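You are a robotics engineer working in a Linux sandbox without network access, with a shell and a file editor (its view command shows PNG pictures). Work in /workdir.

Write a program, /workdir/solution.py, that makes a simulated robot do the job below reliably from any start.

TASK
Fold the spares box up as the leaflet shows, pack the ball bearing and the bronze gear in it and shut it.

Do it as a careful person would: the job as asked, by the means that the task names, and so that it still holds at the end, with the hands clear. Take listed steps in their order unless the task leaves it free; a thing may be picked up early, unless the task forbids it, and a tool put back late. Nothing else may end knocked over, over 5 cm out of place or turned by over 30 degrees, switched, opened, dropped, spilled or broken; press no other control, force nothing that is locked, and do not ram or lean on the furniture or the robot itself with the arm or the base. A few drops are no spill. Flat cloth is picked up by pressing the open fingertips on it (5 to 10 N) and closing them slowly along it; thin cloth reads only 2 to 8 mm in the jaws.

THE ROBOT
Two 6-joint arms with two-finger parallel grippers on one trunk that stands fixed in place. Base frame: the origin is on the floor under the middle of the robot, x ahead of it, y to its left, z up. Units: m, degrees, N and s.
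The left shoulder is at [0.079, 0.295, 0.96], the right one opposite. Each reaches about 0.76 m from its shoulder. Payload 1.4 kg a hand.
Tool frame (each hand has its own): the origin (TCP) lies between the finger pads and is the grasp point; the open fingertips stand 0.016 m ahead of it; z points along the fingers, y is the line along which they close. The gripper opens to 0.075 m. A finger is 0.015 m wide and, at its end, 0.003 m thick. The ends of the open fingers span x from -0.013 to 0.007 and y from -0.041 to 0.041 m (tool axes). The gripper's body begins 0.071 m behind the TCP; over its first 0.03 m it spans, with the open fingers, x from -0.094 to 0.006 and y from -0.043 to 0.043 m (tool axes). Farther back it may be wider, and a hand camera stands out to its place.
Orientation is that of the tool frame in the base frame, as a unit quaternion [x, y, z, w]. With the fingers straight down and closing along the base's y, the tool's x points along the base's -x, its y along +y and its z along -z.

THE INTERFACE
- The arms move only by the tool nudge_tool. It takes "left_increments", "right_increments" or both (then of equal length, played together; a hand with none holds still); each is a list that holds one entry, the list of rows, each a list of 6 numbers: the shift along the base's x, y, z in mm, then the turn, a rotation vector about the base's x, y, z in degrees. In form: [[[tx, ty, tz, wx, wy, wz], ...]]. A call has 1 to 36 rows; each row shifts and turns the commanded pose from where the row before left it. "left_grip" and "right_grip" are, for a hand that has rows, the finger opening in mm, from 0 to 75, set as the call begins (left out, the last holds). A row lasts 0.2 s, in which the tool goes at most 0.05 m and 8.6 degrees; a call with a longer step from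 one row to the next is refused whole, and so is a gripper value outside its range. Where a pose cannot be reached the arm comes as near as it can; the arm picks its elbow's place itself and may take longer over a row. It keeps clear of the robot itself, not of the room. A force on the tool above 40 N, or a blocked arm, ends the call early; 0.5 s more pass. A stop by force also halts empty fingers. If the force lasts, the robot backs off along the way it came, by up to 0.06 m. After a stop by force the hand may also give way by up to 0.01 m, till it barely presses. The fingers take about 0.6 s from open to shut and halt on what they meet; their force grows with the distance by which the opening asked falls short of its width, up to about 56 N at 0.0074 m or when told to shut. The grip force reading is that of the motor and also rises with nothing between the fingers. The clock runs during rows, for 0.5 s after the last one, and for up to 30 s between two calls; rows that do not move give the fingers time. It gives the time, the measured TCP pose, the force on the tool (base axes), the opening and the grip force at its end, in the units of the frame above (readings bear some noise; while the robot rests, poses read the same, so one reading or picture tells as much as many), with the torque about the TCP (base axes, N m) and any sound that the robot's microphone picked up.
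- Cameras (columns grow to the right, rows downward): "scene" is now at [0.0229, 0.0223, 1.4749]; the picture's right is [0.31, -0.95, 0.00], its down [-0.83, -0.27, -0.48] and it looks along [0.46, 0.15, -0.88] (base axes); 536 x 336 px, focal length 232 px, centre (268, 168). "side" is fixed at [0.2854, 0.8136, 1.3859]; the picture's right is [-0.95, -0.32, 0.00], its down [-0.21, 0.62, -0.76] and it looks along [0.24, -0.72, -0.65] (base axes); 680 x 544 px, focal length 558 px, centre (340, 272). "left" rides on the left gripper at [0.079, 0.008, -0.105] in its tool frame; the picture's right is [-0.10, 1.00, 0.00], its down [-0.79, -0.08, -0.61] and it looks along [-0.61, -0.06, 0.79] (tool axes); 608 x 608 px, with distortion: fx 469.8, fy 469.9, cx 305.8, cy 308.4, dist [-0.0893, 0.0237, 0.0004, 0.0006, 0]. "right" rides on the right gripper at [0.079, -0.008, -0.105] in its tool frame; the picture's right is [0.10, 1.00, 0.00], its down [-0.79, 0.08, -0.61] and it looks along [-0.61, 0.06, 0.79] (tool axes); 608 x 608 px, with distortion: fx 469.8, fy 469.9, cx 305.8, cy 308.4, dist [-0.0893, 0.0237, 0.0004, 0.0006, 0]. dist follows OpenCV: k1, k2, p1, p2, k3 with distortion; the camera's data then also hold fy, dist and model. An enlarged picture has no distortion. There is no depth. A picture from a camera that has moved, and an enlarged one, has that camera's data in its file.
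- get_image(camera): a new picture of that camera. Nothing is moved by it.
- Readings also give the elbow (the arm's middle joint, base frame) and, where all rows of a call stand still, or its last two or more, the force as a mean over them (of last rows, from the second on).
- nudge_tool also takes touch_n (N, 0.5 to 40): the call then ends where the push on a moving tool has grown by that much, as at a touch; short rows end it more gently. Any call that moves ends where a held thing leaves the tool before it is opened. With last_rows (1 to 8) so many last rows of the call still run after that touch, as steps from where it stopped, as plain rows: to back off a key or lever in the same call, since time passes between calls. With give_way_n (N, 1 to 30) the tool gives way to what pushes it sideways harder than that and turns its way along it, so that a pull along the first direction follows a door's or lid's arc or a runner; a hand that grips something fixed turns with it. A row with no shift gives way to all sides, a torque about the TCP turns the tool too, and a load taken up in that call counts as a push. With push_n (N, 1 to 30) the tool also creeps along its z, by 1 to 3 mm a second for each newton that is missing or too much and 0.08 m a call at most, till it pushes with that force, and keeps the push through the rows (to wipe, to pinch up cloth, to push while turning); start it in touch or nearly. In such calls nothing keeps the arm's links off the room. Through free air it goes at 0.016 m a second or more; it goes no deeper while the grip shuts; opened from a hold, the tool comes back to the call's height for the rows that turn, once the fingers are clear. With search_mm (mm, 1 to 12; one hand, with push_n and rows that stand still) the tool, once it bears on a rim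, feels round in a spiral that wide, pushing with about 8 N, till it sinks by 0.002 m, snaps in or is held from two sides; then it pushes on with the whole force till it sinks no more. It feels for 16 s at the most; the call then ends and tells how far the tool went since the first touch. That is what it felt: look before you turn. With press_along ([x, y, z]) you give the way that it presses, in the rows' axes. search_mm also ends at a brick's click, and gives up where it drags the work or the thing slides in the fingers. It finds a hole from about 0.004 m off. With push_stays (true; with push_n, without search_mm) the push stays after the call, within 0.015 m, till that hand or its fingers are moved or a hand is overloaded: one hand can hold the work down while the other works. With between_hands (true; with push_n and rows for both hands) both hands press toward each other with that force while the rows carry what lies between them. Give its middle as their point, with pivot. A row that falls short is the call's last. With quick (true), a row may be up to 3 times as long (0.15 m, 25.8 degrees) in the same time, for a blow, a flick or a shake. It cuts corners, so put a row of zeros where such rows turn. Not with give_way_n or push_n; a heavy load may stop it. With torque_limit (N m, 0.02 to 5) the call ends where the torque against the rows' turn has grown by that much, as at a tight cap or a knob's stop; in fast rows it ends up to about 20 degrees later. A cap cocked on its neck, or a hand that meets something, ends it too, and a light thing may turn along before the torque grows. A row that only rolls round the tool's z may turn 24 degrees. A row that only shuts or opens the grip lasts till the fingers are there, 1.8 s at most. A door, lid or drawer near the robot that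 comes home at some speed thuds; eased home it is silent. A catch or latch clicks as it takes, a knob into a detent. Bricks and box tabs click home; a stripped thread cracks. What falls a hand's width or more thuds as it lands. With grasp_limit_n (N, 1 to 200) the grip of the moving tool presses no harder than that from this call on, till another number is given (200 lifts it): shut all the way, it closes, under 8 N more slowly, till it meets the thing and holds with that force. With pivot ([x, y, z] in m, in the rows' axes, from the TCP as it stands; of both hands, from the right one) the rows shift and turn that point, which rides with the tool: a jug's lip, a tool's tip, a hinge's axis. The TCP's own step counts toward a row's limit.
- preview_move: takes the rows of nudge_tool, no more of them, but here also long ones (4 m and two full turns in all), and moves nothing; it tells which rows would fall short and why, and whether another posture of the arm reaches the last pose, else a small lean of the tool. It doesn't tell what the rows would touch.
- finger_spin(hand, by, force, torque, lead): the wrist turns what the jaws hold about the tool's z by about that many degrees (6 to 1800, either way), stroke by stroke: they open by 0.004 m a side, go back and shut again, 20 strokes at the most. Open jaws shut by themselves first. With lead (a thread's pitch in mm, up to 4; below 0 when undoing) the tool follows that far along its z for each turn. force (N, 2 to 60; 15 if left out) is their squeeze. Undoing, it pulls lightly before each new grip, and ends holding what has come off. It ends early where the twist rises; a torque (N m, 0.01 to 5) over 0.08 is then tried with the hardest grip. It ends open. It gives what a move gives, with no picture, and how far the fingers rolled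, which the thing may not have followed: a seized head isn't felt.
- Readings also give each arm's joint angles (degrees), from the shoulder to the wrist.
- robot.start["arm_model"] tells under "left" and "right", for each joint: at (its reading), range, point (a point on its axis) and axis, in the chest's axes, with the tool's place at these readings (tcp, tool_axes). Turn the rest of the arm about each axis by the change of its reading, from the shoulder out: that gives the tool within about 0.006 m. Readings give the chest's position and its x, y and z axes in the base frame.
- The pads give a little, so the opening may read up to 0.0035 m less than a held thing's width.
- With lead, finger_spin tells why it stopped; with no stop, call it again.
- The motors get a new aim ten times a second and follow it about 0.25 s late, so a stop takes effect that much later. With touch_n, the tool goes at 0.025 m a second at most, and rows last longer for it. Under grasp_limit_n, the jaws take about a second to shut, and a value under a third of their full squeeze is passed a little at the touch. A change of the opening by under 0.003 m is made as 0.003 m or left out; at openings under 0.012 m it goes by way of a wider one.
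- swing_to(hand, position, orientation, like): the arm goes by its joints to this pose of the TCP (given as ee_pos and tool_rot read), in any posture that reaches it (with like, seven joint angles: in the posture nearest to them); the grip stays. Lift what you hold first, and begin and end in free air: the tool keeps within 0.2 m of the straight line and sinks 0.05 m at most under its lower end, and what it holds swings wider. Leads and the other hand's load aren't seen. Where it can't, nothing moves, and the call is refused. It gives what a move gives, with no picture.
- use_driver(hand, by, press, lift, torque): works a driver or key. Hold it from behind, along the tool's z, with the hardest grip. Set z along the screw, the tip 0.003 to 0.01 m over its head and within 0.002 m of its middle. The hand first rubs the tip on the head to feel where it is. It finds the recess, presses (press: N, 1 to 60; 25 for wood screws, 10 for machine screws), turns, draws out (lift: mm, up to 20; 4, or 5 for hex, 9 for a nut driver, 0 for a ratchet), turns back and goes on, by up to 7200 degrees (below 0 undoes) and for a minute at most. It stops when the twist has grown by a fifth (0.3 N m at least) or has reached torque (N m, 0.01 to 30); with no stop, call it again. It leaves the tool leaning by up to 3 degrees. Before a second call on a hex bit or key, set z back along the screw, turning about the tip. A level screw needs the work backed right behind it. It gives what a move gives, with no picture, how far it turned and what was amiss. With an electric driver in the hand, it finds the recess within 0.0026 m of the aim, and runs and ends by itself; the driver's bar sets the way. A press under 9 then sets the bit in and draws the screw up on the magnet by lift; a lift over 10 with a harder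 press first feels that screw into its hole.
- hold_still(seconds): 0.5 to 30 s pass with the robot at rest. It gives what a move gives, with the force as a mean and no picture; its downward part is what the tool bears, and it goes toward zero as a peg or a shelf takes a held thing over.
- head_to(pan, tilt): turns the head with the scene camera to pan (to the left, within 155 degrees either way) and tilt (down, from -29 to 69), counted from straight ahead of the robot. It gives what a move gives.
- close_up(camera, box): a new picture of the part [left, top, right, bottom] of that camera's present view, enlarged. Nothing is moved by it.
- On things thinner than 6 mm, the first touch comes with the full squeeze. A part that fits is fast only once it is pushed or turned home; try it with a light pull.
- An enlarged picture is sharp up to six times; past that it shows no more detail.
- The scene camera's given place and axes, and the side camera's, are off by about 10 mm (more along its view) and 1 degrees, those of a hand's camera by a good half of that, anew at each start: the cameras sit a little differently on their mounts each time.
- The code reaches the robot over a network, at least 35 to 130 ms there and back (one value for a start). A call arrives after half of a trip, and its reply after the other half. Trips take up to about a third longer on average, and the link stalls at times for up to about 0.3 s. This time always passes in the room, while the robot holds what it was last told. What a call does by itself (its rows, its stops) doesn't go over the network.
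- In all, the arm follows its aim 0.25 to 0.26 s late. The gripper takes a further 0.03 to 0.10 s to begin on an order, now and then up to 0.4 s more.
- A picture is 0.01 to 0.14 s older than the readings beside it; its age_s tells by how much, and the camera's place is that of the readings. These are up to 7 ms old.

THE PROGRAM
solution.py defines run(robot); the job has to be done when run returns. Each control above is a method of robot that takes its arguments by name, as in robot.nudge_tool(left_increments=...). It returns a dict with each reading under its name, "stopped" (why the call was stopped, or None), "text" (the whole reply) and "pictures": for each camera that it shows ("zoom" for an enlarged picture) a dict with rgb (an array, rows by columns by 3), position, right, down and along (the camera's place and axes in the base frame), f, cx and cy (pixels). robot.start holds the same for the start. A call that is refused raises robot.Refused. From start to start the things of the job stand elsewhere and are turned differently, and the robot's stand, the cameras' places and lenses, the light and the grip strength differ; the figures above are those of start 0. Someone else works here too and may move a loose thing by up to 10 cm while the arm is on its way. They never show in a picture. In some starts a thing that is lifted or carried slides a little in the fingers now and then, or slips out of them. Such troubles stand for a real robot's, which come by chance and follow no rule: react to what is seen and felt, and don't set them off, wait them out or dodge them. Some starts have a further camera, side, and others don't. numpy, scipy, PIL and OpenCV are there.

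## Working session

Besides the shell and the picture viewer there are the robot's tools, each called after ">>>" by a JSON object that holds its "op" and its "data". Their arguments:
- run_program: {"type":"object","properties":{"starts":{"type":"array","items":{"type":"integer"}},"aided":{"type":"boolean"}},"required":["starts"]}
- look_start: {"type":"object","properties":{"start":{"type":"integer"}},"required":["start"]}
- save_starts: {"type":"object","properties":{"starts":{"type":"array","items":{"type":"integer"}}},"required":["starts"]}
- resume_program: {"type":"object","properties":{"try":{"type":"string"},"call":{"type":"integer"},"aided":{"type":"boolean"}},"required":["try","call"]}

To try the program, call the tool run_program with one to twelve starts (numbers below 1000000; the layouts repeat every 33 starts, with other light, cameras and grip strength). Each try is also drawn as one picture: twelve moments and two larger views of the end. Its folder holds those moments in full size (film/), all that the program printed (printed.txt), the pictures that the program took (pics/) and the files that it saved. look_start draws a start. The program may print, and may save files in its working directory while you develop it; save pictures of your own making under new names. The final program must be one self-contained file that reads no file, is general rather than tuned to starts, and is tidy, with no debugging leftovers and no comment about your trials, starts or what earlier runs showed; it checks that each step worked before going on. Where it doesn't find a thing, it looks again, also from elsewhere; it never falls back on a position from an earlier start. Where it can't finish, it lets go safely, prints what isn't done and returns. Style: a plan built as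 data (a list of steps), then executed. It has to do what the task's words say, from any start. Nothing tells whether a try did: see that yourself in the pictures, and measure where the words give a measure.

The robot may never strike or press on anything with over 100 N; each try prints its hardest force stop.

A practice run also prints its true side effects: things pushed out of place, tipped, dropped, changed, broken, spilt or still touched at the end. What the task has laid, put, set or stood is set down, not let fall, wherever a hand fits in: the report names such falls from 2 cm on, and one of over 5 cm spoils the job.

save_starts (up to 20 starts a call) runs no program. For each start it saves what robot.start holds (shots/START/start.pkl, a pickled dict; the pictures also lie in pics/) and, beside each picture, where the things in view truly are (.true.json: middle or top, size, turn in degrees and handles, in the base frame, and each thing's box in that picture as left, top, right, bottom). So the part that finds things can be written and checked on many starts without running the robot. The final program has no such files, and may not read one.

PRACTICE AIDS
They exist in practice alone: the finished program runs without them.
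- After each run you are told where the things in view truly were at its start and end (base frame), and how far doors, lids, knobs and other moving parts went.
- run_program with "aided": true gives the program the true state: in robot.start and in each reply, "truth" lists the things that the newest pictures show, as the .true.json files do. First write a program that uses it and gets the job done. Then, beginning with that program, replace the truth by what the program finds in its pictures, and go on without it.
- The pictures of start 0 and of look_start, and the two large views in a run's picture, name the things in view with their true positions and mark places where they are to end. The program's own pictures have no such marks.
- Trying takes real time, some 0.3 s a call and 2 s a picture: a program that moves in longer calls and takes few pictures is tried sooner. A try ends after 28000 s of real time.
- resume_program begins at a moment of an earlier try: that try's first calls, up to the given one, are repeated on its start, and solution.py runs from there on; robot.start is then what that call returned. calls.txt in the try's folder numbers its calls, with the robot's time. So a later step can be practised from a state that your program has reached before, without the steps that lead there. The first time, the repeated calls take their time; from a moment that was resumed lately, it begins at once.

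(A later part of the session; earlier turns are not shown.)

```bash
cd /workdir; cat dev/a_head.py dev/b_arm.py dev/d_rig.py
```

```text
import numpy as np
import cv2
from scipy.optimize import least_squares
from scipy.spatial.transform import Rotation

# Lengths are in mm and angles in degrees. The world frame is the base frame with z = 0 on the table.
TABLE = 740.0
EX, EY, EZ = np.eye(3)
HANDS = ("left", "right")


class Failed(Exception):
    """A step could not be done."""


def vec(*v):
    return np.array(v, float)


def vecs(*parts):
    """Vectors from their parts, which may be arrays."""
    return np.stack(np.broadcast_arrays(*parts), -1).astype(float)


def norm(v):
    return np.sqrt(dot(v, v))


def unit(v):
    return v / norm(v)[..., None]


def dot(a, b):
    return (a * b).sum(-1)


def turned(R, v):
    return (R @ v[..., None])[..., 0]


def inverse(R):
    return np.swapaxes(R, -1, -2)


def rot(v):
    """Rotation matrices of rotation vectors."""
    v = np.radians(v)
    return Rotation.from_rotvec(v.reshape(-1, 3)).as_matrix().reshape(*v.shape, 3)


def rotvec(R):
    return np.degrees(Rotation.from_matrix(R.reshape(-1, 3, 3)).as_rotvec()).reshape(R.shape[:-1])


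def rot_z(a):
    return rot(vecs(0, 0, a))


def sind(a):
    return np.sin(np.radians(a))


def cosd(a):
    return np.cos(np.radians(a))


def wrap(a):
    return (a + 180) % 360 - 180


def to_world(p):
    return np.asarray(p, float) * 1000 - TABLE * EZ


def cross(a, b):
    return a[..., [1, 2, 0]] * b[..., [2, 0, 1]] - a[..., [2, 0, 1]] * b[..., [1, 2, 0]]


# ---------------------------------------------------------------- arms

JOINTS = [0, 1, 3, 4, 5, 6]
TIP = vec(0, 0, 16)                    # middle of the fingertips, in the tool frame
WRIST = vec(-44, 0, -182.3)            # where the last two joints' axes meet, from the fingertips
WRIST_LINK = 74.0
SENSE = {"left": vec(-1, 1, 1, 1, 1, -1), "right": vec(1, 1, 1, 1, -1, 1)}
MASSES = vec(0, 1.3, 1.0, 0.45, 0.4, 0.7)
# Balls (x, y, z, radius) that stand for the hand's body and camera in the tool's axes, and for the wrist in its own.
BODY_BALLS = np.array([(x, way * y, z, r) for way in (-1, 1) for x, y, z, r in
                       ((-95, 24, -83, 10), (0, 26, -78, 8), (-74, 40, -106, 8), (-20, 40, -106, 8))]
                      + [(-20, 0, -50, 12), (-44, 0, -105, 36), (-44, 0, -160, 28), (87, 0, -137, 14), (44, 0, -132, 9)], float)
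WRIST_BALLS = np.array([(-8, 0, -8, 30), (25, 0, 0, 29), (73, 0, 3, 31), (68, 0, -23, 32), (4, 0, -65, 49)], float)
FOREARM_BALLS = np.array([(55, 26), (148, 27), (225, 45)], float)
RADII = np.r_[BODY_BALLS[:, 3], WRIST_BALLS[:, 3], FOREARM_BALLS[:, 1]]
STIFFNESS = vec(80, 80, 80, 10, 10, 10) * np.pi / 180 * 1000     # N mm per degree
SAG = vec(0, -0.15, -0.2, -0.05, -0.05, -0.08)                    # middle of the band in which friction holds a joint
FRICTION = vec(0.58, 0.48, 0.45, 0.8, 0.93, 0.8)                  # half its width, which grows with the joint's load
FRICTION_PER_LOAD = vec(0, 0.115, 0.1, 0, 0, 0)
PLAY = vec(0.16, 0.04, 0, 0.05, 0.1, 0.12)                        # how far a link trails its motor
# Error model: joint offsets, joint flex under weight, shift and tilt of the shoulder, shift and tilt of the camera.
ERROR_MEAN = np.r_[[0] * 6, 0, 0, 0.1, 0.6, 1.0, 0.5, 0, 0, 0, 0, -1.2, 0, [0] * 6]
ERROR_SIGMA = np.r_[1, 1, 1, 1.5, 2, 2, 0.01, 0.1, 0.2, 0.4, 0.4, 0.5, 12, 12, 6, 0.4, 0.4, 1.5, 5, 5, 5, 0.7, 0.7, 0.7]


class Arm:
    """Kinematics of one arm, the errors of its readings, and the state of its command."""

    def __init__(self, start, side):
        model = start["arm_model"][side]
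        chest = to_world(start["chest position"])
        self.side = side
        self.q0 = np.array(model["at"])[JOINTS]
        self.limits = np.array(model["range"])[JOINTS]
        self.points = np.array(model["point"])[JOINTS] * 1000 + chest
        self.axes = unit(np.array(model["axis"])[JOINTS])
        self.R0 = Rotation.from_matrix(np.array(model["tool_axes"]).T).as_matrix()
        self.tip0 = np.array(model["tcp"]) * 1000 + chest + self.R0 @ TIP
        view = View(start["pictures"][side])
        self.camera = self.R0.T @ (view.p - to_world(start[side + "_ee_pos"])) - TIP, self.R0.T @ view.R
        self.error = ERROR_MEAN.copy()
        self.sightings = []
        self.tips_seen = None
        self.sag = SAG.copy()
        self.slack = np.zeros(6)
        self.q = self.q0.copy()
        self.read(start)
        self.command = self.q.copy()
        self.wanted = self.q.copy()
        self.offset = np.zeros(6)
        self.trim = np.zeros(6)
        self.goal = None

    def read(self, reply):
        R = Rotation.from_quat(reply[self.side + "_tool_rot"]).as_matrix()
        self.q = self.invert(self.chain, to_world(reply[self.side + "_ee_pos"]) + R @ TIP, R)[0] - PLAY * self.slack
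        self.gap = reply[self.side + "_finger_gap"] * 1000
        self.force = np.array(reply[self.side + "_wrist_force"])

    def chain(self, q):
        """Fingertip place, tool axes, joint axes and joint places for the joint angles q."""
        turns = rot(self.axes * (q - self.q0)[..., None])
        R, t = np.eye(3), np.zeros(3)
        axes, points = np.empty((2, *q.shape, 3))
        for i in range(6):
            axes[..., i, :], points[..., i, :] = R @ self.axes[i], R @ self.points[i] + t
            R = R @ turns[..., i, :, :]
            t = points[..., i, :] - R @ self.points[i]
        return R @ self.tip0 + t, R @ self.R0, axes, points

    def weight_torque(self, q):
        p, R, axes, points = self.chain(q)
        centres = (points + np.roll(points, -1, -2)) / 2
        centres[..., 4, :], centres[..., 5, :] = points[..., 5, :], p + R @ [-35, 0, -100]
        beyond = np.triu(np.ones((6, 6))) * MASSES
        return dot(cross(beyond @ centres - beyond.sum(1)[:, None] * points, -0.00981 * EZ), axes)

    def true_chain(self, q, error=None, torque=None):
        """As chain, but where the arm truly is when it reads q."""
        e = self.error if error is None else error
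        torque = self.weight_torque(q) if torque is None else torque
        p, R, axes, points = self.chain(q + e[:6] + e[6:12] * torque)
        tilt, foot = rot(e[15:18]), self.points[0]
        return ((p - foot) @ tilt.T + foot + e[12:15], tilt @ R, axes @ tilt.T,
                (points - foot) @ tilt.T + foot + e[12:15])

    def pose(self):
        return self.true_chain(self.q)[:2]

    def plane_angles(self, p, R):
        """Joint angles in closed form, but for their zeros. Places in the arm's plane are complex: up + i out."""
        shoulder = self.points[1] - self.points[0]
        upper, fore = norm(np.diff(self.points[1:4], axis=0))
        wrist, fingers = p + R @ WRIST - self.points[0], R[..., 2]
        out = unit(wrist * [1, 1, 0])
        across = cross(EZ, out)
        pitch = np.arctan2(-dot(fingers, out), -fingers[..., 2]) + np.pi
        span = (wrist[..., 2] - shoulder[2] + 1j * (dot(wrist, out) - norm(shoulder[:2]))
                - WRIST_LINK * np.exp(1j * pitch))
        bend = np.arccos(np.clip((abs(span) ** 2 - upper ** 2 - fore ** 2) / (2 * upper * fore), -1, 1))
        lift = np.angle(span) - np.angle(upper + fore * np.exp(1j * bend))
        pin = cross(across, fingers)
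        return np.degrees(vecs(np.arctan2(out[..., 1], out[..., 0]), lift, bend, pitch - lift - bend,
                               np.arcsin(dot(fingers, across)), np.arctan2(-dot(pin, R[..., 1]), dot(pin, R[..., 0]))))

    def invert(self, chain, p, R, rounds=4):
        zeros = self.q0 - SENSE[self.side] * self.plane_angles(self.tip0, self.R0)
        aim_p, aim_R = p, R
        for _ in range(rounds):
            q = zeros + SENSE[self.side] * self.plane_angles(aim_p, aim_R)
            pq, Rq = chain(q)[:2]
            aim_p, aim_R = aim_p + p - pq, R @ inverse(Rq) @ aim_R
        return q, norm(p - pq)

    def margin(self, q):
        """How far a posture is from the joints' limits and from the stretched arm."""
        return np.minimum(np.minimum(q - self.limits[:, 0], self.limits[:, 1] - q).min(-1), q[..., 2] - 22)

    def solve(self, p, R, rounds=4):
        """Joint readings at which the hand truly has this pose."""
        return self.invert(self.true_chain, p, R, rounds)[0]

    def yielding(self, q, load):
        """How far the joints give way under a load (force, torque)."""
        p, _, axes, points = self.chain(q)
        return (dot(cross(axes, p[..., None, :] - points), load[..., None, :3])
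                + dot(axes, load[..., None, 3:])) / STIFFNESS

    def lag(self, q, load):
        """How far the command lies from the tool's centre under a load."""
        (p0, R0), (p1, R1) = self.chain(q)[:2], self.chain(q + self.yielding(q, load))[:2]
        return norm(p1 - p0 - (R1 - R0) @ TIP)

    def balls(self, q):
        """Centres of the balls that stand for the hand's body, its camera, the wrist and the forearm."""
        p, R, _, points = self.chain(q)
        wrist, bend, elbow = p + R @ WRIST, points[..., 3, :], points[..., 2, :]
        across, link = unit(cross(EZ, wrist - self.points[0])), unit(wrist - bend)
        return np.concatenate([p[..., None, :] + BODY_BALLS[:, :3] @ inverse(R),
                               wrist[..., None, :] + WRIST_BALLS[:, :3] @ np.stack([cross(link, across), across, link], -2),
                               bend[..., None, :] + FOREARM_BALLS[:, :1] * unit(elbow - bend)[..., None, :]], -2)

    def mount(self, error=None):
        e = self.error if error is None else error
        return self.camera[0] + e[18:21], rot(e[21:24]) @ self.camera[1]

    def camera_pose(self, q, error=None, torque=None):
        p, R = self.true_chain(q, error, torque)[:2]
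        offset, turn = self.mount(error)
        return p + R @ offset, R @ turn

    def joints_of(self, view):
        """The joint readings that belong to a picture of this arm's camera."""
        R = view.R @ self.camera[1].T
        return self.invert(self.chain, view.p - R @ self.camera[0], R)[0] - PLAY * self.slack

    def calibrate(self):
        """Fit the error model to the camera poses and fingertips seen so far."""
        torques = [self.weight_torque(q) for q, *_ in self.sightings]
        lever = self.camera[1].T @ -self.camera[0]

        def misses(e):
            out = [(e - ERROR_MEAN) / ERROR_SIGMA]
            for (q, p, R, weight), torque in zip(self.sightings, torques):
                pc, Rc = self.camera_pose(q, e, torque)
                out.append(weight @ np.r_[R.T @ (pc + Rc @ lever - p) - lever, rotvec(R.T @ Rc)])
            if self.tips_seen is not None:
                view, corners, pixels = self.tips_seen
                offset, turn = self.mount(e)
                out.append((view.pixels((corners - offset) @ turn) - pixels).ravel() / 0.6)
            return np.concatenate(out)

        self.error = least_squares(misses, self.error, x_scale=ERROR_SIGMA, loss="soft_l1", f_scale=2.5, max_nfev=8).x

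    def friction(self, q):
        return FRICTION + FRICTION_PER_LOAD * np.abs(self.weight_torque(q))

    def aim(self, q, load):
        """The command that brings the joints on to q through their friction and exerts a load (force, torque)."""
        step = q - self.wanted
        share = 1 - np.exp(-np.abs(step) / (0.08 if load[2] > -8 else 0.3))
        self.offset += (self.sag + np.sign(step) * self.friction(q) - self.offset) * share
        self.slack += (np.sign(step) - self.slack) * share
        self.wanted = q
        return q + self.offset + self.trim + self.yielding(q, load)

    def learn_sag(self):
        """After a free move: learn from how far the moving joints stayed behind their command."""
        self.offset = self.command - self.q
        surprise = self.offset - self.sag - np.sign(self.slack) * self.friction(self.q)
        self.sag += 0.12 * np.clip(surprise, -0.5, 0.5) * (np.abs(self.slack) > 0.95)
        self.wanted = self.q.copy()

    def correct(self, q):
        """The command that takes up the last small way to q."""
        p, _, axes, points = self.chain(q)
        step = q - self.q
        way = np.sign(step) * (np.linalg.norm(cross(axes, p - points), axis=1) * np.radians(np.abs(step)) > 0.35)
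        edge = self.sag + way * (self.friction(q) - 0.08)
        self.offset = self.command - self.q
        self.offset = np.where((edge - self.offset) * way > 0, edge, self.offset)
        self.slack = np.where(way != 0, way, self.slack)
        self.wanted = q
        return self.q + step * np.abs(way) + self.offset

    def row_to(self, command):
        (p0, R0), (p1, R1) = self.chain(self.command)[:2], self.chain(command)[:2]
        self.command = command
        return np.r_[p1 - R1 @ TIP - p0 + R0 @ TIP, rotvec(R1 @ R0.T)]


# ---------------------------------------------------------------- motion

NO_LOAD = np.zeros(6)
EASE = vec(0.35, 0.1, 0.02, 0)         # what is left of a move's last step after each of its closing rows


def push(force, offset=np.zeros(3)):
    """The load of a force that acts at this offset from the middle of the fingertips."""
    force, offset = np.broadcast_arrays(force, offset)
    return np.concatenate([force, cross(offset, force)], -1)


def hand_axes(fingers, x):
    """Tool axes with the fingers along one direction and the camera's side toward another."""
    z = unit(fingers)
    x = unit(x - z * dot(z, x)[..., None])
    return np.stack(np.broadcast_arrays(x, cross(z, x), z), -1)


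def down(heading, lean=(0, 0, 0)):
    """Fingers down, their broad back toward this heading; lean is the angle and way by which the wrist leans over."""
    return rot(np.cross(EZ, lean)) @ rot_z(heading) @ np.diag([-1.0, 1, -1])


class Rig:
    """Moves the hands along true poses, and takes pictures."""

    def __init__(self, robot):
        self.robot = robot
        self.arms = {side: Arm(robot.start, side) for side in HANDS}
        self.scene = View(robot.start["pictures"]["scene"])
        self.heard = []

    def send(self, commands, grips=None, **options):
        """Play joint commands, given for each hand as lists of equal length."""
        rows = {side: [] for side in commands}
        for step in zip(*commands.values()):
            starts = [self.arms[side].command for side in commands]
            whole = np.array([self.arms[side].row_to(q) for side, q in zip(commands, step)])
            parts = int(max(np.linalg.norm(whole[:, :3], axis=1).max() / 45, np.linalg.norm(whole[:, 3:], axis=1).max() / 8)) + 1
            for side, q0, q1 in zip(commands, starts, step):
                self.arms[side].command = q0
                rows[side] += [self.arms[side].row_to(q0 + (q1 - q0) * (i + 1) / parts).tolist() for i in range(parts)]
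        for first in range(0, len(rows[side]), 36):
            call = {side + "_increments": [part[first:first + 36]] for side, part in rows.items()}
            call.update({side + "_grip": float(gap) for side, gap in (grips or {}).items()})
            reply = self.robot.nudge_tool(**call, **options)
            self.note(reply)
            for side in commands:
                arm = self.arms[side]; (pc, Rc), (pm, Rm) = arm.chain(arm.command)[:2], arm.chain(arm.q)[:2]
                if DEBUG and norm(pc - pm) > 40: log('      lag', self.robot.n, side, pc - Rc @ TIP - pm + Rm @ TIP, '%.0f mm %.1f deg' % (norm(pc - Rc @ TIP - pm + Rm @ TIP), norm(rotvec(Rc @ Rm.T))), arm.command - arm.q, arm.force, len(rows[side]))
            short = [line for line in reply["text"].split("\n") if "out of reach" in line]
            if reply["stopped"] or short:
                for side in commands:
                    arm = self.arms[side]
                    arm.command, arm.wanted, arm.offset, arm.goal = arm.q.copy(), arm.q.copy(), np.zeros(6), None
                raise Failed("a move was stopped: " + str(reply["stopped"] or short[0]))

    def note(self, reply):
        for arm in self.arms.values():
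            arm.read(reply)
        self.reply = reply

    def move(self, paths, speed=150, grips=None, rest=0, **options):
        """Lead hands through waypoints (place, axes[, force]) together, at this speed in mm/s."""
        commands = {side: [] for side in paths}
        now = {side: self.arms[side].goal or (*self.arms[side].pose(), NO_LOAD) for side in paths}
        steps = {side: [] for side in paths}
        legs = list(zip(*paths.values()))
        for ways in legs:
            last = ways is legs[-1]
            ways = {side: (*way, NO_LOAD)[:3] for side, way in zip(paths, ways)}
            turns = {side: rotvec(ways[side][1] @ now[side][1].T) for side in paths}
            count = 1 + int(max(max(np.linalg.norm(ways[side][0] - now[side][0]) / (0.2 * speed),
                                    np.linalg.norm(turns[side]) / 7,
                                    np.linalg.norm((ways[side][2] - now[side][2])[:3]) / 4) for side in paths))
            for side in paths:
                (p0, R0, f0), (p1, _, f1) = now[side], ways[side]
                for t in np.r_[np.arange(1, count), count - (EASE if last else EASE[-1:])] / count:
                    q = self.arms[side].solve(p0 + t * (p1 - p0), rot(t * turns[side]) @ R0)
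                    if self.arms[side].margin(q) < 1.5:
                        raise Failed(f"the {side} hand cannot reach {np.round(p1)} {np.round(q)}")
                    steps[side].append((q, f0 + t * (f1 - f0)))
            now = ways
        for side in paths:
            arm = self.arms[side]
            commands[side] = [arm.aim(q, force) for q, force in steps[side]]
            commands[side] += commands[side][-1:] * rest
            arm.goal = now[side]
        self.send(commands, grips, **options)

    def settle(self, *sides, within=1.2):
        """Correct hands that are in free air till they read at their goals."""
        for side in sides:
            self.arms[side].learn_sag()
        for _ in range(6):
            commands = {}
            for side in sides:
                arm = self.arms[side]
                if np.linalg.norm(arm.pose()[0] - arm.goal[0]) > within:
                    q0, q1 = arm.command, arm.correct(arm.solve(*arm.goal[:2]))
                    commands[side] = [q0 + (q1 - q0) * t for t in (0.75, 0.93, 1)]
            if not commands:
                break
            self.send(commands)
        for side in sides:
            arm = self.arms[side]
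            arm.wanted, arm.offset = arm.q.copy(), arm.command - arm.q

    def go(self, side, *ways, speed=150, grip=None, within=None, rest=0, **options):
        self.move({side: list(ways)}, speed, None if grip is None else {side: grip}, rest, **options)
        if within:
            self.settle(side, within=within)

    def follow(self, side, ways, speed=60, most=8, **options):
        """Lead a hand against a resistance, pushing harder where it stays behind, by up to about this many newtons."""
        arm = self.arms[side]
        for way in ways:
            self.go(side, way, speed=speed, **options)
            arm.trim = arm.trim + 0.8 * (arm.wanted - arm.q)
            arm.trim *= min(1, 5 * most / norm(arm.chain(arm.q + arm.trim)[0] - arm.chain(arm.q)[0]))

    def travel(self, goals, grips=None):
        """Take hands through free air to these postures, all joints turning evenly."""
        starts = {side: self.arms[side].wanted for side in goals}
        count = 3 + int(max(np.abs(goals[side] - starts[side]).max() for side in goals) / 6)
        commands = {}
        for side, q in goals.items():
            arm = self.arms[side]
            arm.trim, arm.goal = np.zeros(6), (*arm.true_chain(q)[:2], NO_LOAD)
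            commands[side] = [arm.aim(starts[side] + t * (q - starts[side]), NO_LOAD)
                              for t in np.r_[np.arange(1, count), count - EASE] / count]
        self.send(commands, grips)

    def grip(self, side, gap, rows=3, **options):
        self.send({side: [self.arms[side].command] * rows}, {side: gap}, **options)

    def hand_view(self, side):
        """A picture of a hand's camera, placed where the camera truly is."""
        arm = self.arms[side]
        view = View(self.robot.get_image(camera=side)["pictures"][side])
        view.q = arm.joints_of(view)
        view.p, view.R = arm.camera_pose(view.q)
        return view

    def sight(self, side, view, points, ways):
        """Learn the arm's errors from a picture of a known outline."""
        arm = self.arms[side]
        spread = locate_camera(view, points, ways, arm.camera[1].T @ -arm.camera[0])
        if spread is None:
            return False
        spread = 4 * spread + np.diag([0.7 ** 2] * 3 + [0.2 ** 2] * 3)
        arm.sightings.append((view.q, view.p, view.R, np.linalg.cholesky(np.linalg.inv(spread)).T))
        return True

    def sight_fingertips(self, side, views):
        arm = self.arms[side]
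        corners = np.array([[6, way * (arm.gap / 2 + 1.4), 0] for way in (-1, 1)])
        offset, turn = arm.mount()
        pixels = find_fingertips(views, views[0].pixels((corners - offset) @ turn))
        if pixels is not None:
            arm.tips_seen = views[0], corners, pixels
        return pixels is not None
```

```bash
cd /workdir; cat dev/e_box.py dev/f_plan.py dev/x_dbg.py
```

```text
# ---------------------------------------------------------------- the box

def mirrored(half):
    return half + [(-x, y) for x, y in half[::-1]]


# Panels of the flat blank: parent, a point on the crease, the direction away from the crease, and the outline.
PANELS = {
    "base": (None, (0, 0), (1, 0), mirrored([(76.4, -76.5), (76.4, 76.6)])),
    "front wall": ("base", (0, -76.5), (0, -1), mirrored([(78, -76.5), (78, -121.6)])),
    "wall top": ("front wall", (0, -121.6), (0, -1), mirrored([(73.5, -121.6), (73.5, -128.3)])),
    "inner wall": ("wall top", (0, -128.3), (0, -1), mirrored(
        [(73.2, -128.3), (70.6, -170.2), (60, -170.2), (57, -173.2), (27, -173.2), (24, -170.2)])),
    "back wall": ("base", (0, 76.6), (0, 1), mirrored([(76, 76.6), (76, 121.6)])),
    "lid": ("back wall", (0, 121.6), (0, 1), mirrored([(72, 121.6), (72, 264.5)])),
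    "lid flap": ("lid", (0, 264.5), (0, 1), mirrored([(66, 264.5), (55.1, 299)])),
}
for hand, way in (("right", 1), ("left", -1)):
    for name, parent, crease, out, shape in (
            ("side", "base", (76.4, 0), (1, 0), [(76.4, -73.2), (121.3, -73.2), (121.3, 73.2), (76.4, 73.2)]),
            ("front ear", hand + " side", (99.6, -73.2), (0, -1),
             [(79.9, -73.2), (79.9, -130.8), (109.5, -130.8), (119.3, -111), (119.3, -73.2)]),
            ("back ear", hand + " side", (99.6, 73.2), (0, 1),
             [(79.9, 73.2), (79.9, 124.9), (109.3, 124.9), (119.3, 104.9), (119.3, 73.2)]),
            ("lid wing", "lid", (72, 192), (1, 0),
             [(72, 127.6), (81.1, 130.1), (90.1, 137.8), (99.2, 150.4), (108.4, 168), (108.4, 242.7), (72, 256.2)])):
        PANELS[hand + " " + name] = (parent, (way * crease[0], crease[1]), (way * out[0], out[1]),
                                     [(way * x, y) for x, y in shape])


class Box:
    """Where the box lies, and how far each crease is folded."""

    def __init__(self, centre, yaw, angles=None):
        self.centre, self.yaw = vec(centre[0], centre[1], 0), yaw
        self.angles = {name: 0.0 for name in PANELS} | (angles or {})

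    def folded(self, angles):
        return Box(self.centre, self.yaw, self.angles | angles)

    def frame(self, name):
        """R, t that take a panel's points from the flat blank to the world."""
        parent, crease, out, _ = PANELS[name]
        if parent is None:
            return rot_z(self.yaw), self.centre
        R, t = self.frame(parent)
        turn, pivot = rot(self.angles[name] * vec(out[1], -out[0], 0)), vec(*crease, CARD / 2)
        return R @ turn, t + R @ (pivot - turn @ pivot)

    def at(self, name, *p):
        R, t = self.frame(name)
        return R @ vec(*p) + t

    def crease(self, name):
        """Origin and axes of a crease: away from it in the parent's plane, along it, and out of the parent's inner face."""
        parent, crease, out, _ = PANELS[name]
        R, t = self.frame(parent)
        return R @ vec(*crease, CARD / 2) + t, R @ np.array([[out[0], -out[1], 0], [out[1], out[0], 0], [0, 0, 1.0]])

    def panel(self, name):
        """Origin and axes of a panel: away from its crease, along it, and out of its inner face."""
        origin, axes = self.crease(name)
        return origin, axes @ rot(-self.angles[name] * EY)

    def raised_points(self, names):
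        """Points all over those of these panels that stand off the table."""
        points = [np.zeros((0, 3))]
        for name in names:
            R, t = self.frame(name)
            points.append(SURFACES[name] @ R.T + t)
        points = np.concatenate(points)
        return points[points[:, 2] > 2 * CARD]


def surface_points(outline, step=9):
    corners = np.array(outline, float)
    rim = [a + t * (b - a) for a, b in zip(corners, np.roll(corners, -1, 0))
           for t in np.linspace(0, 1, 1 + int(norm(b - a) / 6), endpoint=False)]
    low, high = corners.min(0), corners.max(0)
    inner = [(x, y) for x in np.arange(low[0] + step, high[0], 1.5 * step) for y in np.arange(low[1] + step, high[1], 1.5 * step)
             if cv2.pointPolygonTest(corners.astype(np.float32), (x, y), True) > 4]
    return np.array([(x, y, CARD / 2) for x, y in rim + inner])


def extent(name):
    """A panel's length from its crease, and its two ends along the crease."""
    _, crease, out, outline = PANELS[name]
    corners = np.array(outline) - crease
    along = corners @ [-out[1], out[0]]
    return (corners @ out).max(), along.min(), along.max()


SURFACES = {name: surface_points(panel[3]) for name, panel in PANELS.items()}


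# ---------------------------------------------------------------- choosing how to hold the hands

# A finger by height over its tip: where its sloping edge lies along the tool's x, and how thick it is.
FIN_HEIGHT, FIN_EDGE, FIN_THICK = np.array([(0, -5.5, 2.5), (16, -20, 6), (26, -30, 8), (36, -40, 12), (56, -62, 21), (71, -95, 27)]).T
FIN_FRONT = 6.5
MOST_LAG = 92                          # a command farther from the tool counts as a blocked arm
PARKED = {"left": (vec(290, 330, 190), down(0, (-20, 0, 0))), "right": (vec(290, -330, 190), down(0, (-20, 0, 0)))}
HOLDS = np.array([down(heading, lean * vec(cosd(way), sind(way), 0)) for heading in range(0, 360, 15)
                  for lean in (0, 12, 24, 36, 48) for way in range(0, 360, 30) if lean or not way])


def finger_points(gap=0, step=2):
    """Points along the fingers' edges, from the middle of the fingertips in the tool's axes."""
    h = np.r_[0:30:step, 30:71:5]
    edge, thick = np.interp(h, FIN_HEIGHT, FIN_EDGE), np.interp(h, FIN_HEIGHT, FIN_THICK)
    return np.concatenate([vecs(x, way * (gap / 2 + thick), -h) for x in (FIN_FRONT, edge) for way in (-1, 1)])


def lowest(R, gap=0):
    """The hand's lowest point, from the middle of the fingertips."""
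    points = finger_points(gap) @ inverse(R)
    weight = np.exp(points[..., 2].min(-1, keepdims=True) - points[..., 2]) ** 3
    return (points * weight[..., None]).sum(-2) / weight.sum(-1)[..., None]


def finger_distance(X, gap):
    x, y, h = X[..., 0], np.abs(X[..., 1]) - gap / 2, -X[..., 2]
    return np.max([x - FIN_FRONT, 0.74 * (np.interp(h, FIN_HEIGHT, FIN_EDGE) - x),
                   y - np.interp(h, FIN_HEIGHT, FIN_THICK), -y, -h, h - 71], 0)


def body_distance(X):
    return (np.abs(X - [-45, 0, -98]) - [53, 44, 27]).max(-1)


def distances(a, b):
    a, b = a.astype(np.float32), b.astype(np.float32)
    return np.sqrt(np.maximum(dot(a, a)[..., None] + dot(b, b) - 2 * a @ b.T, 0))


class Ways:
    """Possible paths of one hand, rated: 1 is ample room everywhere, below 0 won't do.

    A path begins and ends in free air. p, R and load run over the paths and their waypoints; gaps and boxes give
    the opening and the box's state at each waypoint; the fingers may touch the panels named in touched."""

    def __init__(self, arm, room, p, R, load, gaps, boxes, touched, merit=1, keep=150):
        count, length = p.shape[:2]
        R, load = np.broadcast_to(R, (count, length, 3, 3)), np.broadcast_to(load, (count, length, 6))
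        gaps, merit = np.broadcast_to(gaps, length), np.broadcast_to(merit, count)
        index = np.flatnonzero(merit > 0)
        index = index[arm.margin(arm.solve(p[index, length // 2], R[index, length // 2], 1)) > 0]
        q = arm.solve(p[index], R[index], 2)
        forced = q + arm.yielding(q, load[index])
        marks = [merit[index], (np.minimum(arm.margin(q), arm.margin(forced)).min(1) - 4) / 14,
                 (MOST_LAG - arm.lag(q, load[index]).max(1)) / 15]
        best = np.argsort(-np.minimum(*marks))[:8 * keep]
        best = best[np.minimum(*marks)[best] > -0.3]
        index, q, forced, marks = index[best], q[best], forced[best], [mark[best] for mark in marks]
        park = arm.solve(*PARKED[arm.side])
        entry = [park + t * (q[:, 0] - park) for t in (0.4, 0.6, 0.8)]
        leaving = [park + t * (q[:, -1] - park) for t in (0.8, 0.6, 0.4)]
        stages = ([(posture, gaps[0], boxes[0], ()) for posture in entry]
                  + [(q[:, k], gaps[k], boxes[k], touched if 0 < k < length - 1 else ()) for k in range(length)]
                  + [(posture, gaps[-1], boxes[-1], ()) for posture in leaving])
        marks.append(np.min([self.clearance(arm, room, *stage) for stage in stages], 0))
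        marks = np.minimum(marks, 1.3)
        score = marks.min(0) + 0.1 * marks.mean(0) - 0.1
        best = np.argsort(-score)[:keep]
        self.side, self.index, self.score, self.marks = arm.side, index[best], score[best], marks.T[best]
        self.p, self.R, self.load = p[self.index], R[self.index], load[self.index]
        self.balls = arm.balls(np.concatenate([q, forced[:, 1:-1], np.stack(entry[1:] + leaving[:2], 1)], 1)[best])

    @staticmethod
    def clearance(arm, room, q, gap, box, touched):
        p, R = arm.true_chain(q)[:2]
        balls = arm.balls(q) + (p - arm.chain(q)[0])[:, None]
        fingers = finger_points(gap)
        marks = [((balls[..., 2] - RADII).min(1) - 6) / 12, (room(balls) - RADII).min(1) / 20,
                 (p[:, 2] + (R[:, 2] @ fingers[fingers[:, 2] < -20].T).min(1) - 4) / 6]
        for names, finger_room in (([n for n in PANELS if n not in touched], 2.5), (touched, -20)):
            points = box.raised_points(names)
            if len(points) and len(p):
                X = (points - p[:, None]).astype(np.float32) @ R.astype(np.float32)
                marks += [(finger_distance(X, gap).min(1) - finger_room) / 6, (body_distance(X).min(1) - 4) / 10,
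                          ((distances(balls[:, 10:], points).min(2) - RADII[10:]).min(1) - 8) / 15]
        return np.min(marks, 0)

    def path(self, i):
        return list(zip(self.p[i], self.R[i], self.load[i]))


def best_pair(holder, worker):
    """The best paths of a hand that holds still and one that works: their rating and their numbers."""
    best = -9, 0, 0
    for i in range(len(holder.score)):
        rest = np.flatnonzero(worker.score > best[0])
        if holder.score[i] <= best[0] or not len(rest):
            break
        length = holder.p.shape[1]
        still = holder.balls[i, [length - 2, 2 * length - 3]].reshape(-1, 3)
        room = distances(worker.balls[rest], still) - np.tile(RADII, 2).astype(np.float32)
        room = ((room.min(3) - RADII).min((1, 2)) - 8) / 20
        score = np.minimum(np.minimum(room, worker.score[rest]), holder.score[i])
        if score.max() > best[0]:
            best = score.max(), i, rest[score.argmax()]
    return best


import pickle, copy, os
np.set_printoptions(precision=1, suppress=True, linewidth=200)
LOG=open('log.txt','w')
def log(*a): print(*a,file=LOG,flush=True)
LOC={'spares box':(0,0),'spares box lid':(0,193.2),'spares box inner wall':(0,-150.8),'spares box front wall':(0,-99.1),'spares box back wall':(0,99.2),'spares box lid flap':(0,282.5),'spares box left side':(-99.2,0),'spares box right side':(99.2,0),'spares box wall top':(0,-125.1),'spares box left back ear':(-99,98.7),'spares box right back ear':(99,98.7),'spares box left front ear':(-99,-101.7),'spares box right front ear':(99,-101.7),'spares box left lid wing':(-89,196.2),'spares box right lid wing':(89,196.2)}
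def truth_flat(truth):
    T={t['name']:t for t in truth}
    A=np.array([complex(*LOC[k]) for k in LOC if k in T]); B=np.array([complex(*T[k]['centre'][:2]) for k in LOC if k in T])*1000
    yaw=np.angle(((B-B.mean())*np.conj(A-A.mean())).sum()); c=B.mean()-A.mean()*np.exp(1j*yaw)
    return vec(c.real,c.imag,0),np.degrees(yaw)
SHORT={'right side':'RS','left side':'LS','right back ear':'RBE','left back ear':'LBE','right front ear':'RFE','left front ear':'LFE','front wall':'FW','wall top':'TOP','inner wall':'IW','back wall':'BW','lid':'LID','lid flap':'FLAP','right lid wing':'RW','left lid wing':'LW'}
class Spy:
    """wraps robot: counts calls, keeps truth"""
    def __init__(s,robot,n=0): s.r=robot; s.start=robot.start; s.n=n; s.T={}; s.take(robot.start)
    def take(s,r):
        s.fresh=set()
        for t in r.get('truth') or []: s.T[t['name']]=t; s.fresh.add(t['name'])
        if 'clock' in r: s.clock=r['clock']
        for l in r['text'].split('\n'):
            if any(w in l.lower() for w in('sound','heard','click','thud','microph')): log('   ##',l)
    def __getattr__(s,name):
        def f(**kw):
            r=getattr(s.r,name)(**kw); s.n+=1; s.take(r)
            if r.get('stopped'): log('   ## STOPPED',r['stopped'])
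            return r
        return f
    def state(s):
        o=[]
        b=s.T.get('spares box')
        if b: o.append('box %s %s%s%s'%(to_world(b['centre']).round().astype(int).tolist(),b['yaw'],' tilt %s'%b['tilt'] if b['tilt'] else '','' if 'spares box' in s.fresh else '?'))
        for k,v in SHORT.items():
            t=s.T.get('spares box '+k)
            if t and abs(t['now'])>0.5: o.append('%s %.0f%s'%(v,t['now'],'' if 'spares box '+k in s.fresh else '?'))
        return ' '.join(o)
def say(rig,tag,*sides,frame=None):
    o=[]
    for h in sides:
        a=rig.arms[h]; p,R=a.pose(); e=p-a.goal[0] if a.goal else p*0
        if frame is not None: p=frame[1].T@(p-frame[0]); e=frame[1].T@e
        o.append('%s p%s e%s F%s g%.1f'%(h[0].upper(),p,e,a.force,a.gap))
    log('%3d %5.1f'%(rig.robot.n,rig.robot.clock),tag,*o,rig.robot.state())
def shot(rig,name,P=None,half=150,cam='side'):
    if P is None: p=rig.robot.get_image(camera=cam)['pictures'][cam]
    else:
        v=rig.side if cam=='side' else rig.scene
        u,w=v.project(P); H,W=v.rgb.shape[:2]; hw=half*v.f[0]/((P-v.p)@v.R[:,2]); hh=hw*H/W
        u=np.clip(u,hw,W-hw); w=np.clip(w,hh,H-hh)
        p=rig.robot.close_up(camera=cam,box=[int(u-hw),int(w-hh),int(u+hw),int(w+hh)])['pictures']['zoom']
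    cv2.imwrite(name+'.png',np.asarray(p['rgb'])[:,:,::-1]); return p
def save(obj,rig,name):
    r=rig.robot; rig.robot=None
    def strip(o): return o
    import io
    class P(pickle.Pickler):
        def reducer_override(s,o):
            if type(o).__name__ in CLASSES and not isinstance(o,type): return (list,(),None,iter(['@',type(o).__name__,o.__dict__]))
            return NotImplemented
    with open(name+'.pkl','wb') as f: P(f).dump((obj,r.n,r.T))
    rig.robot=r; log('== saved',name,'at call',r.n)
CLASSES=('Arm','View','Rig','Box','Job')
def load(path,robot):
    obj,n,T=pickle.load(open(path,'rb')); memo={}
    def fix(o):
        if isinstance(o,list) and len(o)==3 and isinstance(o[0],str) and o[0]=='@':
            if id(o) not in memo:
                c=globals()[o[1]]; x=c.__new__(c); memo[id(o)]=x; x.__dict__.update(fix(o[2]))
            return memo[id(o)]
        if isinstance(o,dict): return {k:fix(v) for k,v in o.items()}
        if isinstance(o,list): return [fix(v) for v in o]
        if isinstance(o,tuple): return tuple(fix(v) for v in o)
        return o
    spy=Spy(robot,n); spy.T={**T,**spy.T}
    return fix(obj),spy
def truth_box(spy,old=None):
    """Box from the newest truth"""
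    T=spy.T; ang={k:T['spares box '+k]['now'] for k in PANELS if 'spares box '+k in T}
    b=Box((0,0),0,ang); A=[];B=[]
    for k in PANELS:
        n='spares box'+('' if k=='base' else ' '+k)
        if n in spy.fresh:
            x,y=LOC[n]; p=b.at(k,x,y,1.5); A.append(complex(*p[:2])); B.append(complex(*T[n]['centre'][:2])*1000)
    A=np.array(A);B=np.array(B)
    if len(A)<4: return old
    yaw=np.angle(((B-B.mean())*np.conj(A-A.mean())).sum()); c=B.mean()-A.mean()*np.exp(1j*yaw)
    return Box((c.real,c.imag),np.degrees(yaw),ang)
class Lab:
    def __init__(s,robot,path):
        s.rig,s.robot=load('/workdir/runs/'+path+'.pkl',robot); s.rig.robot=s.robot; s.k=0
        for a in s.rig.arms.values():
            if a.goal and len(a.goal[2])==3: a.goal=(*a.goal[:2],push(a.goal[2]))
            if not hasattr(a,'trim'): a.trim=np.zeros(6)
            if a.tips_seen: a.tips_seen[0].rgb=a.tips_seen[0].smooth=None
        s.box=getattr(s.rig,'box',None) or Box(s.rig.c,s.rig.yaw)
    def B(s,*p): return s.box.at('base',*p)
    def D(s,*p): return rot_z(s.box.yaw)@vec(*p)
    def look(s,tag,*h,cam='side',at=(0,0,30),half=190,update=False):
        if cam in('side','scene'): shot(s.rig,'h%02d'%s.k,s.B(*at),half,cam)
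        else: cv2.imwrite('h%02d.png'%s.k,np.asarray(s.robot.get_image(camera=cam)['pictures'][cam]['rgb'])[:,:,::-1])
        say(s.rig,'h%02d '%s.k+tag,*h,frame=(s.box.centre,rot_z(s.box.yaw))); s.k+=1
        if update: s.box=truth_box(s.robot,s.box)
    def save(s,name): s.rig.box=s.box; save(s.rig,s.rig,name)
    def resync(s,n):
        """use an older pickle at a later call: put the commands at known places"""
        s.robot.n=n; r=s.robot.hold_still(seconds=0.5); s.rig.note(r)
        for h,a in s.rig.arms.items():
            p=np.array(r[h+'_ee_pos'])+[0,0,0.005]; r2=s.robot.swing_to(hand=h,position=p.tolist(),orientation=list(r[h+'_tool_rot'])); s.rig.note(r2)
            R=Rotation.from_quat(r[h+'_tool_rot']).as_matrix()
            a.command=a.invert(a.chain,to_world(p)+R@TIP,R)[0]; a.wanted=a.q.copy(); a.offset=a.command-a.q; a.goal=None
        s.robot.get_image(camera='side'); s.box=truth_box(s.robot,s.box)
def tipforce(arm):
    """force at the tips from joint deflection, assuming a point contact"""
    p,R,axes,points=arm.chain(arm.q); J=cross(axes,p-points); w=1/(STIFFNESS*arm.friction(arm.q))
    return np.linalg.lstsq(J*w[:,None],(arm.command-arm.q-arm.sag)*STIFFNESS*w,rcond=None)[0]
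def desc(path):
    p,R=path[len(path)//2][:2]; z=-R[:,2]
    return 'hd%4.0f lean%3.0f az%4.0f'%(np.degrees(np.arctan2(-R[1,0],-R[0,0])),leaning(R),np.degrees(np.arctan2(z[1],z[0])))
def lab(robot,path):
    L=Lab(robot,path); H=Hands(L.rig,L.box); H.spy=lambda tag,*h: L.look(tag,*h)
    def see(tag):
        L.robot.get_image(camera='scene'); L.box=H.box=truth_box(L.robot,L.box); log(L.robot.n,'%.0f'%L.robot.clock,tag,L.robot.state())
    return L,H,see
DEBUG=0
```

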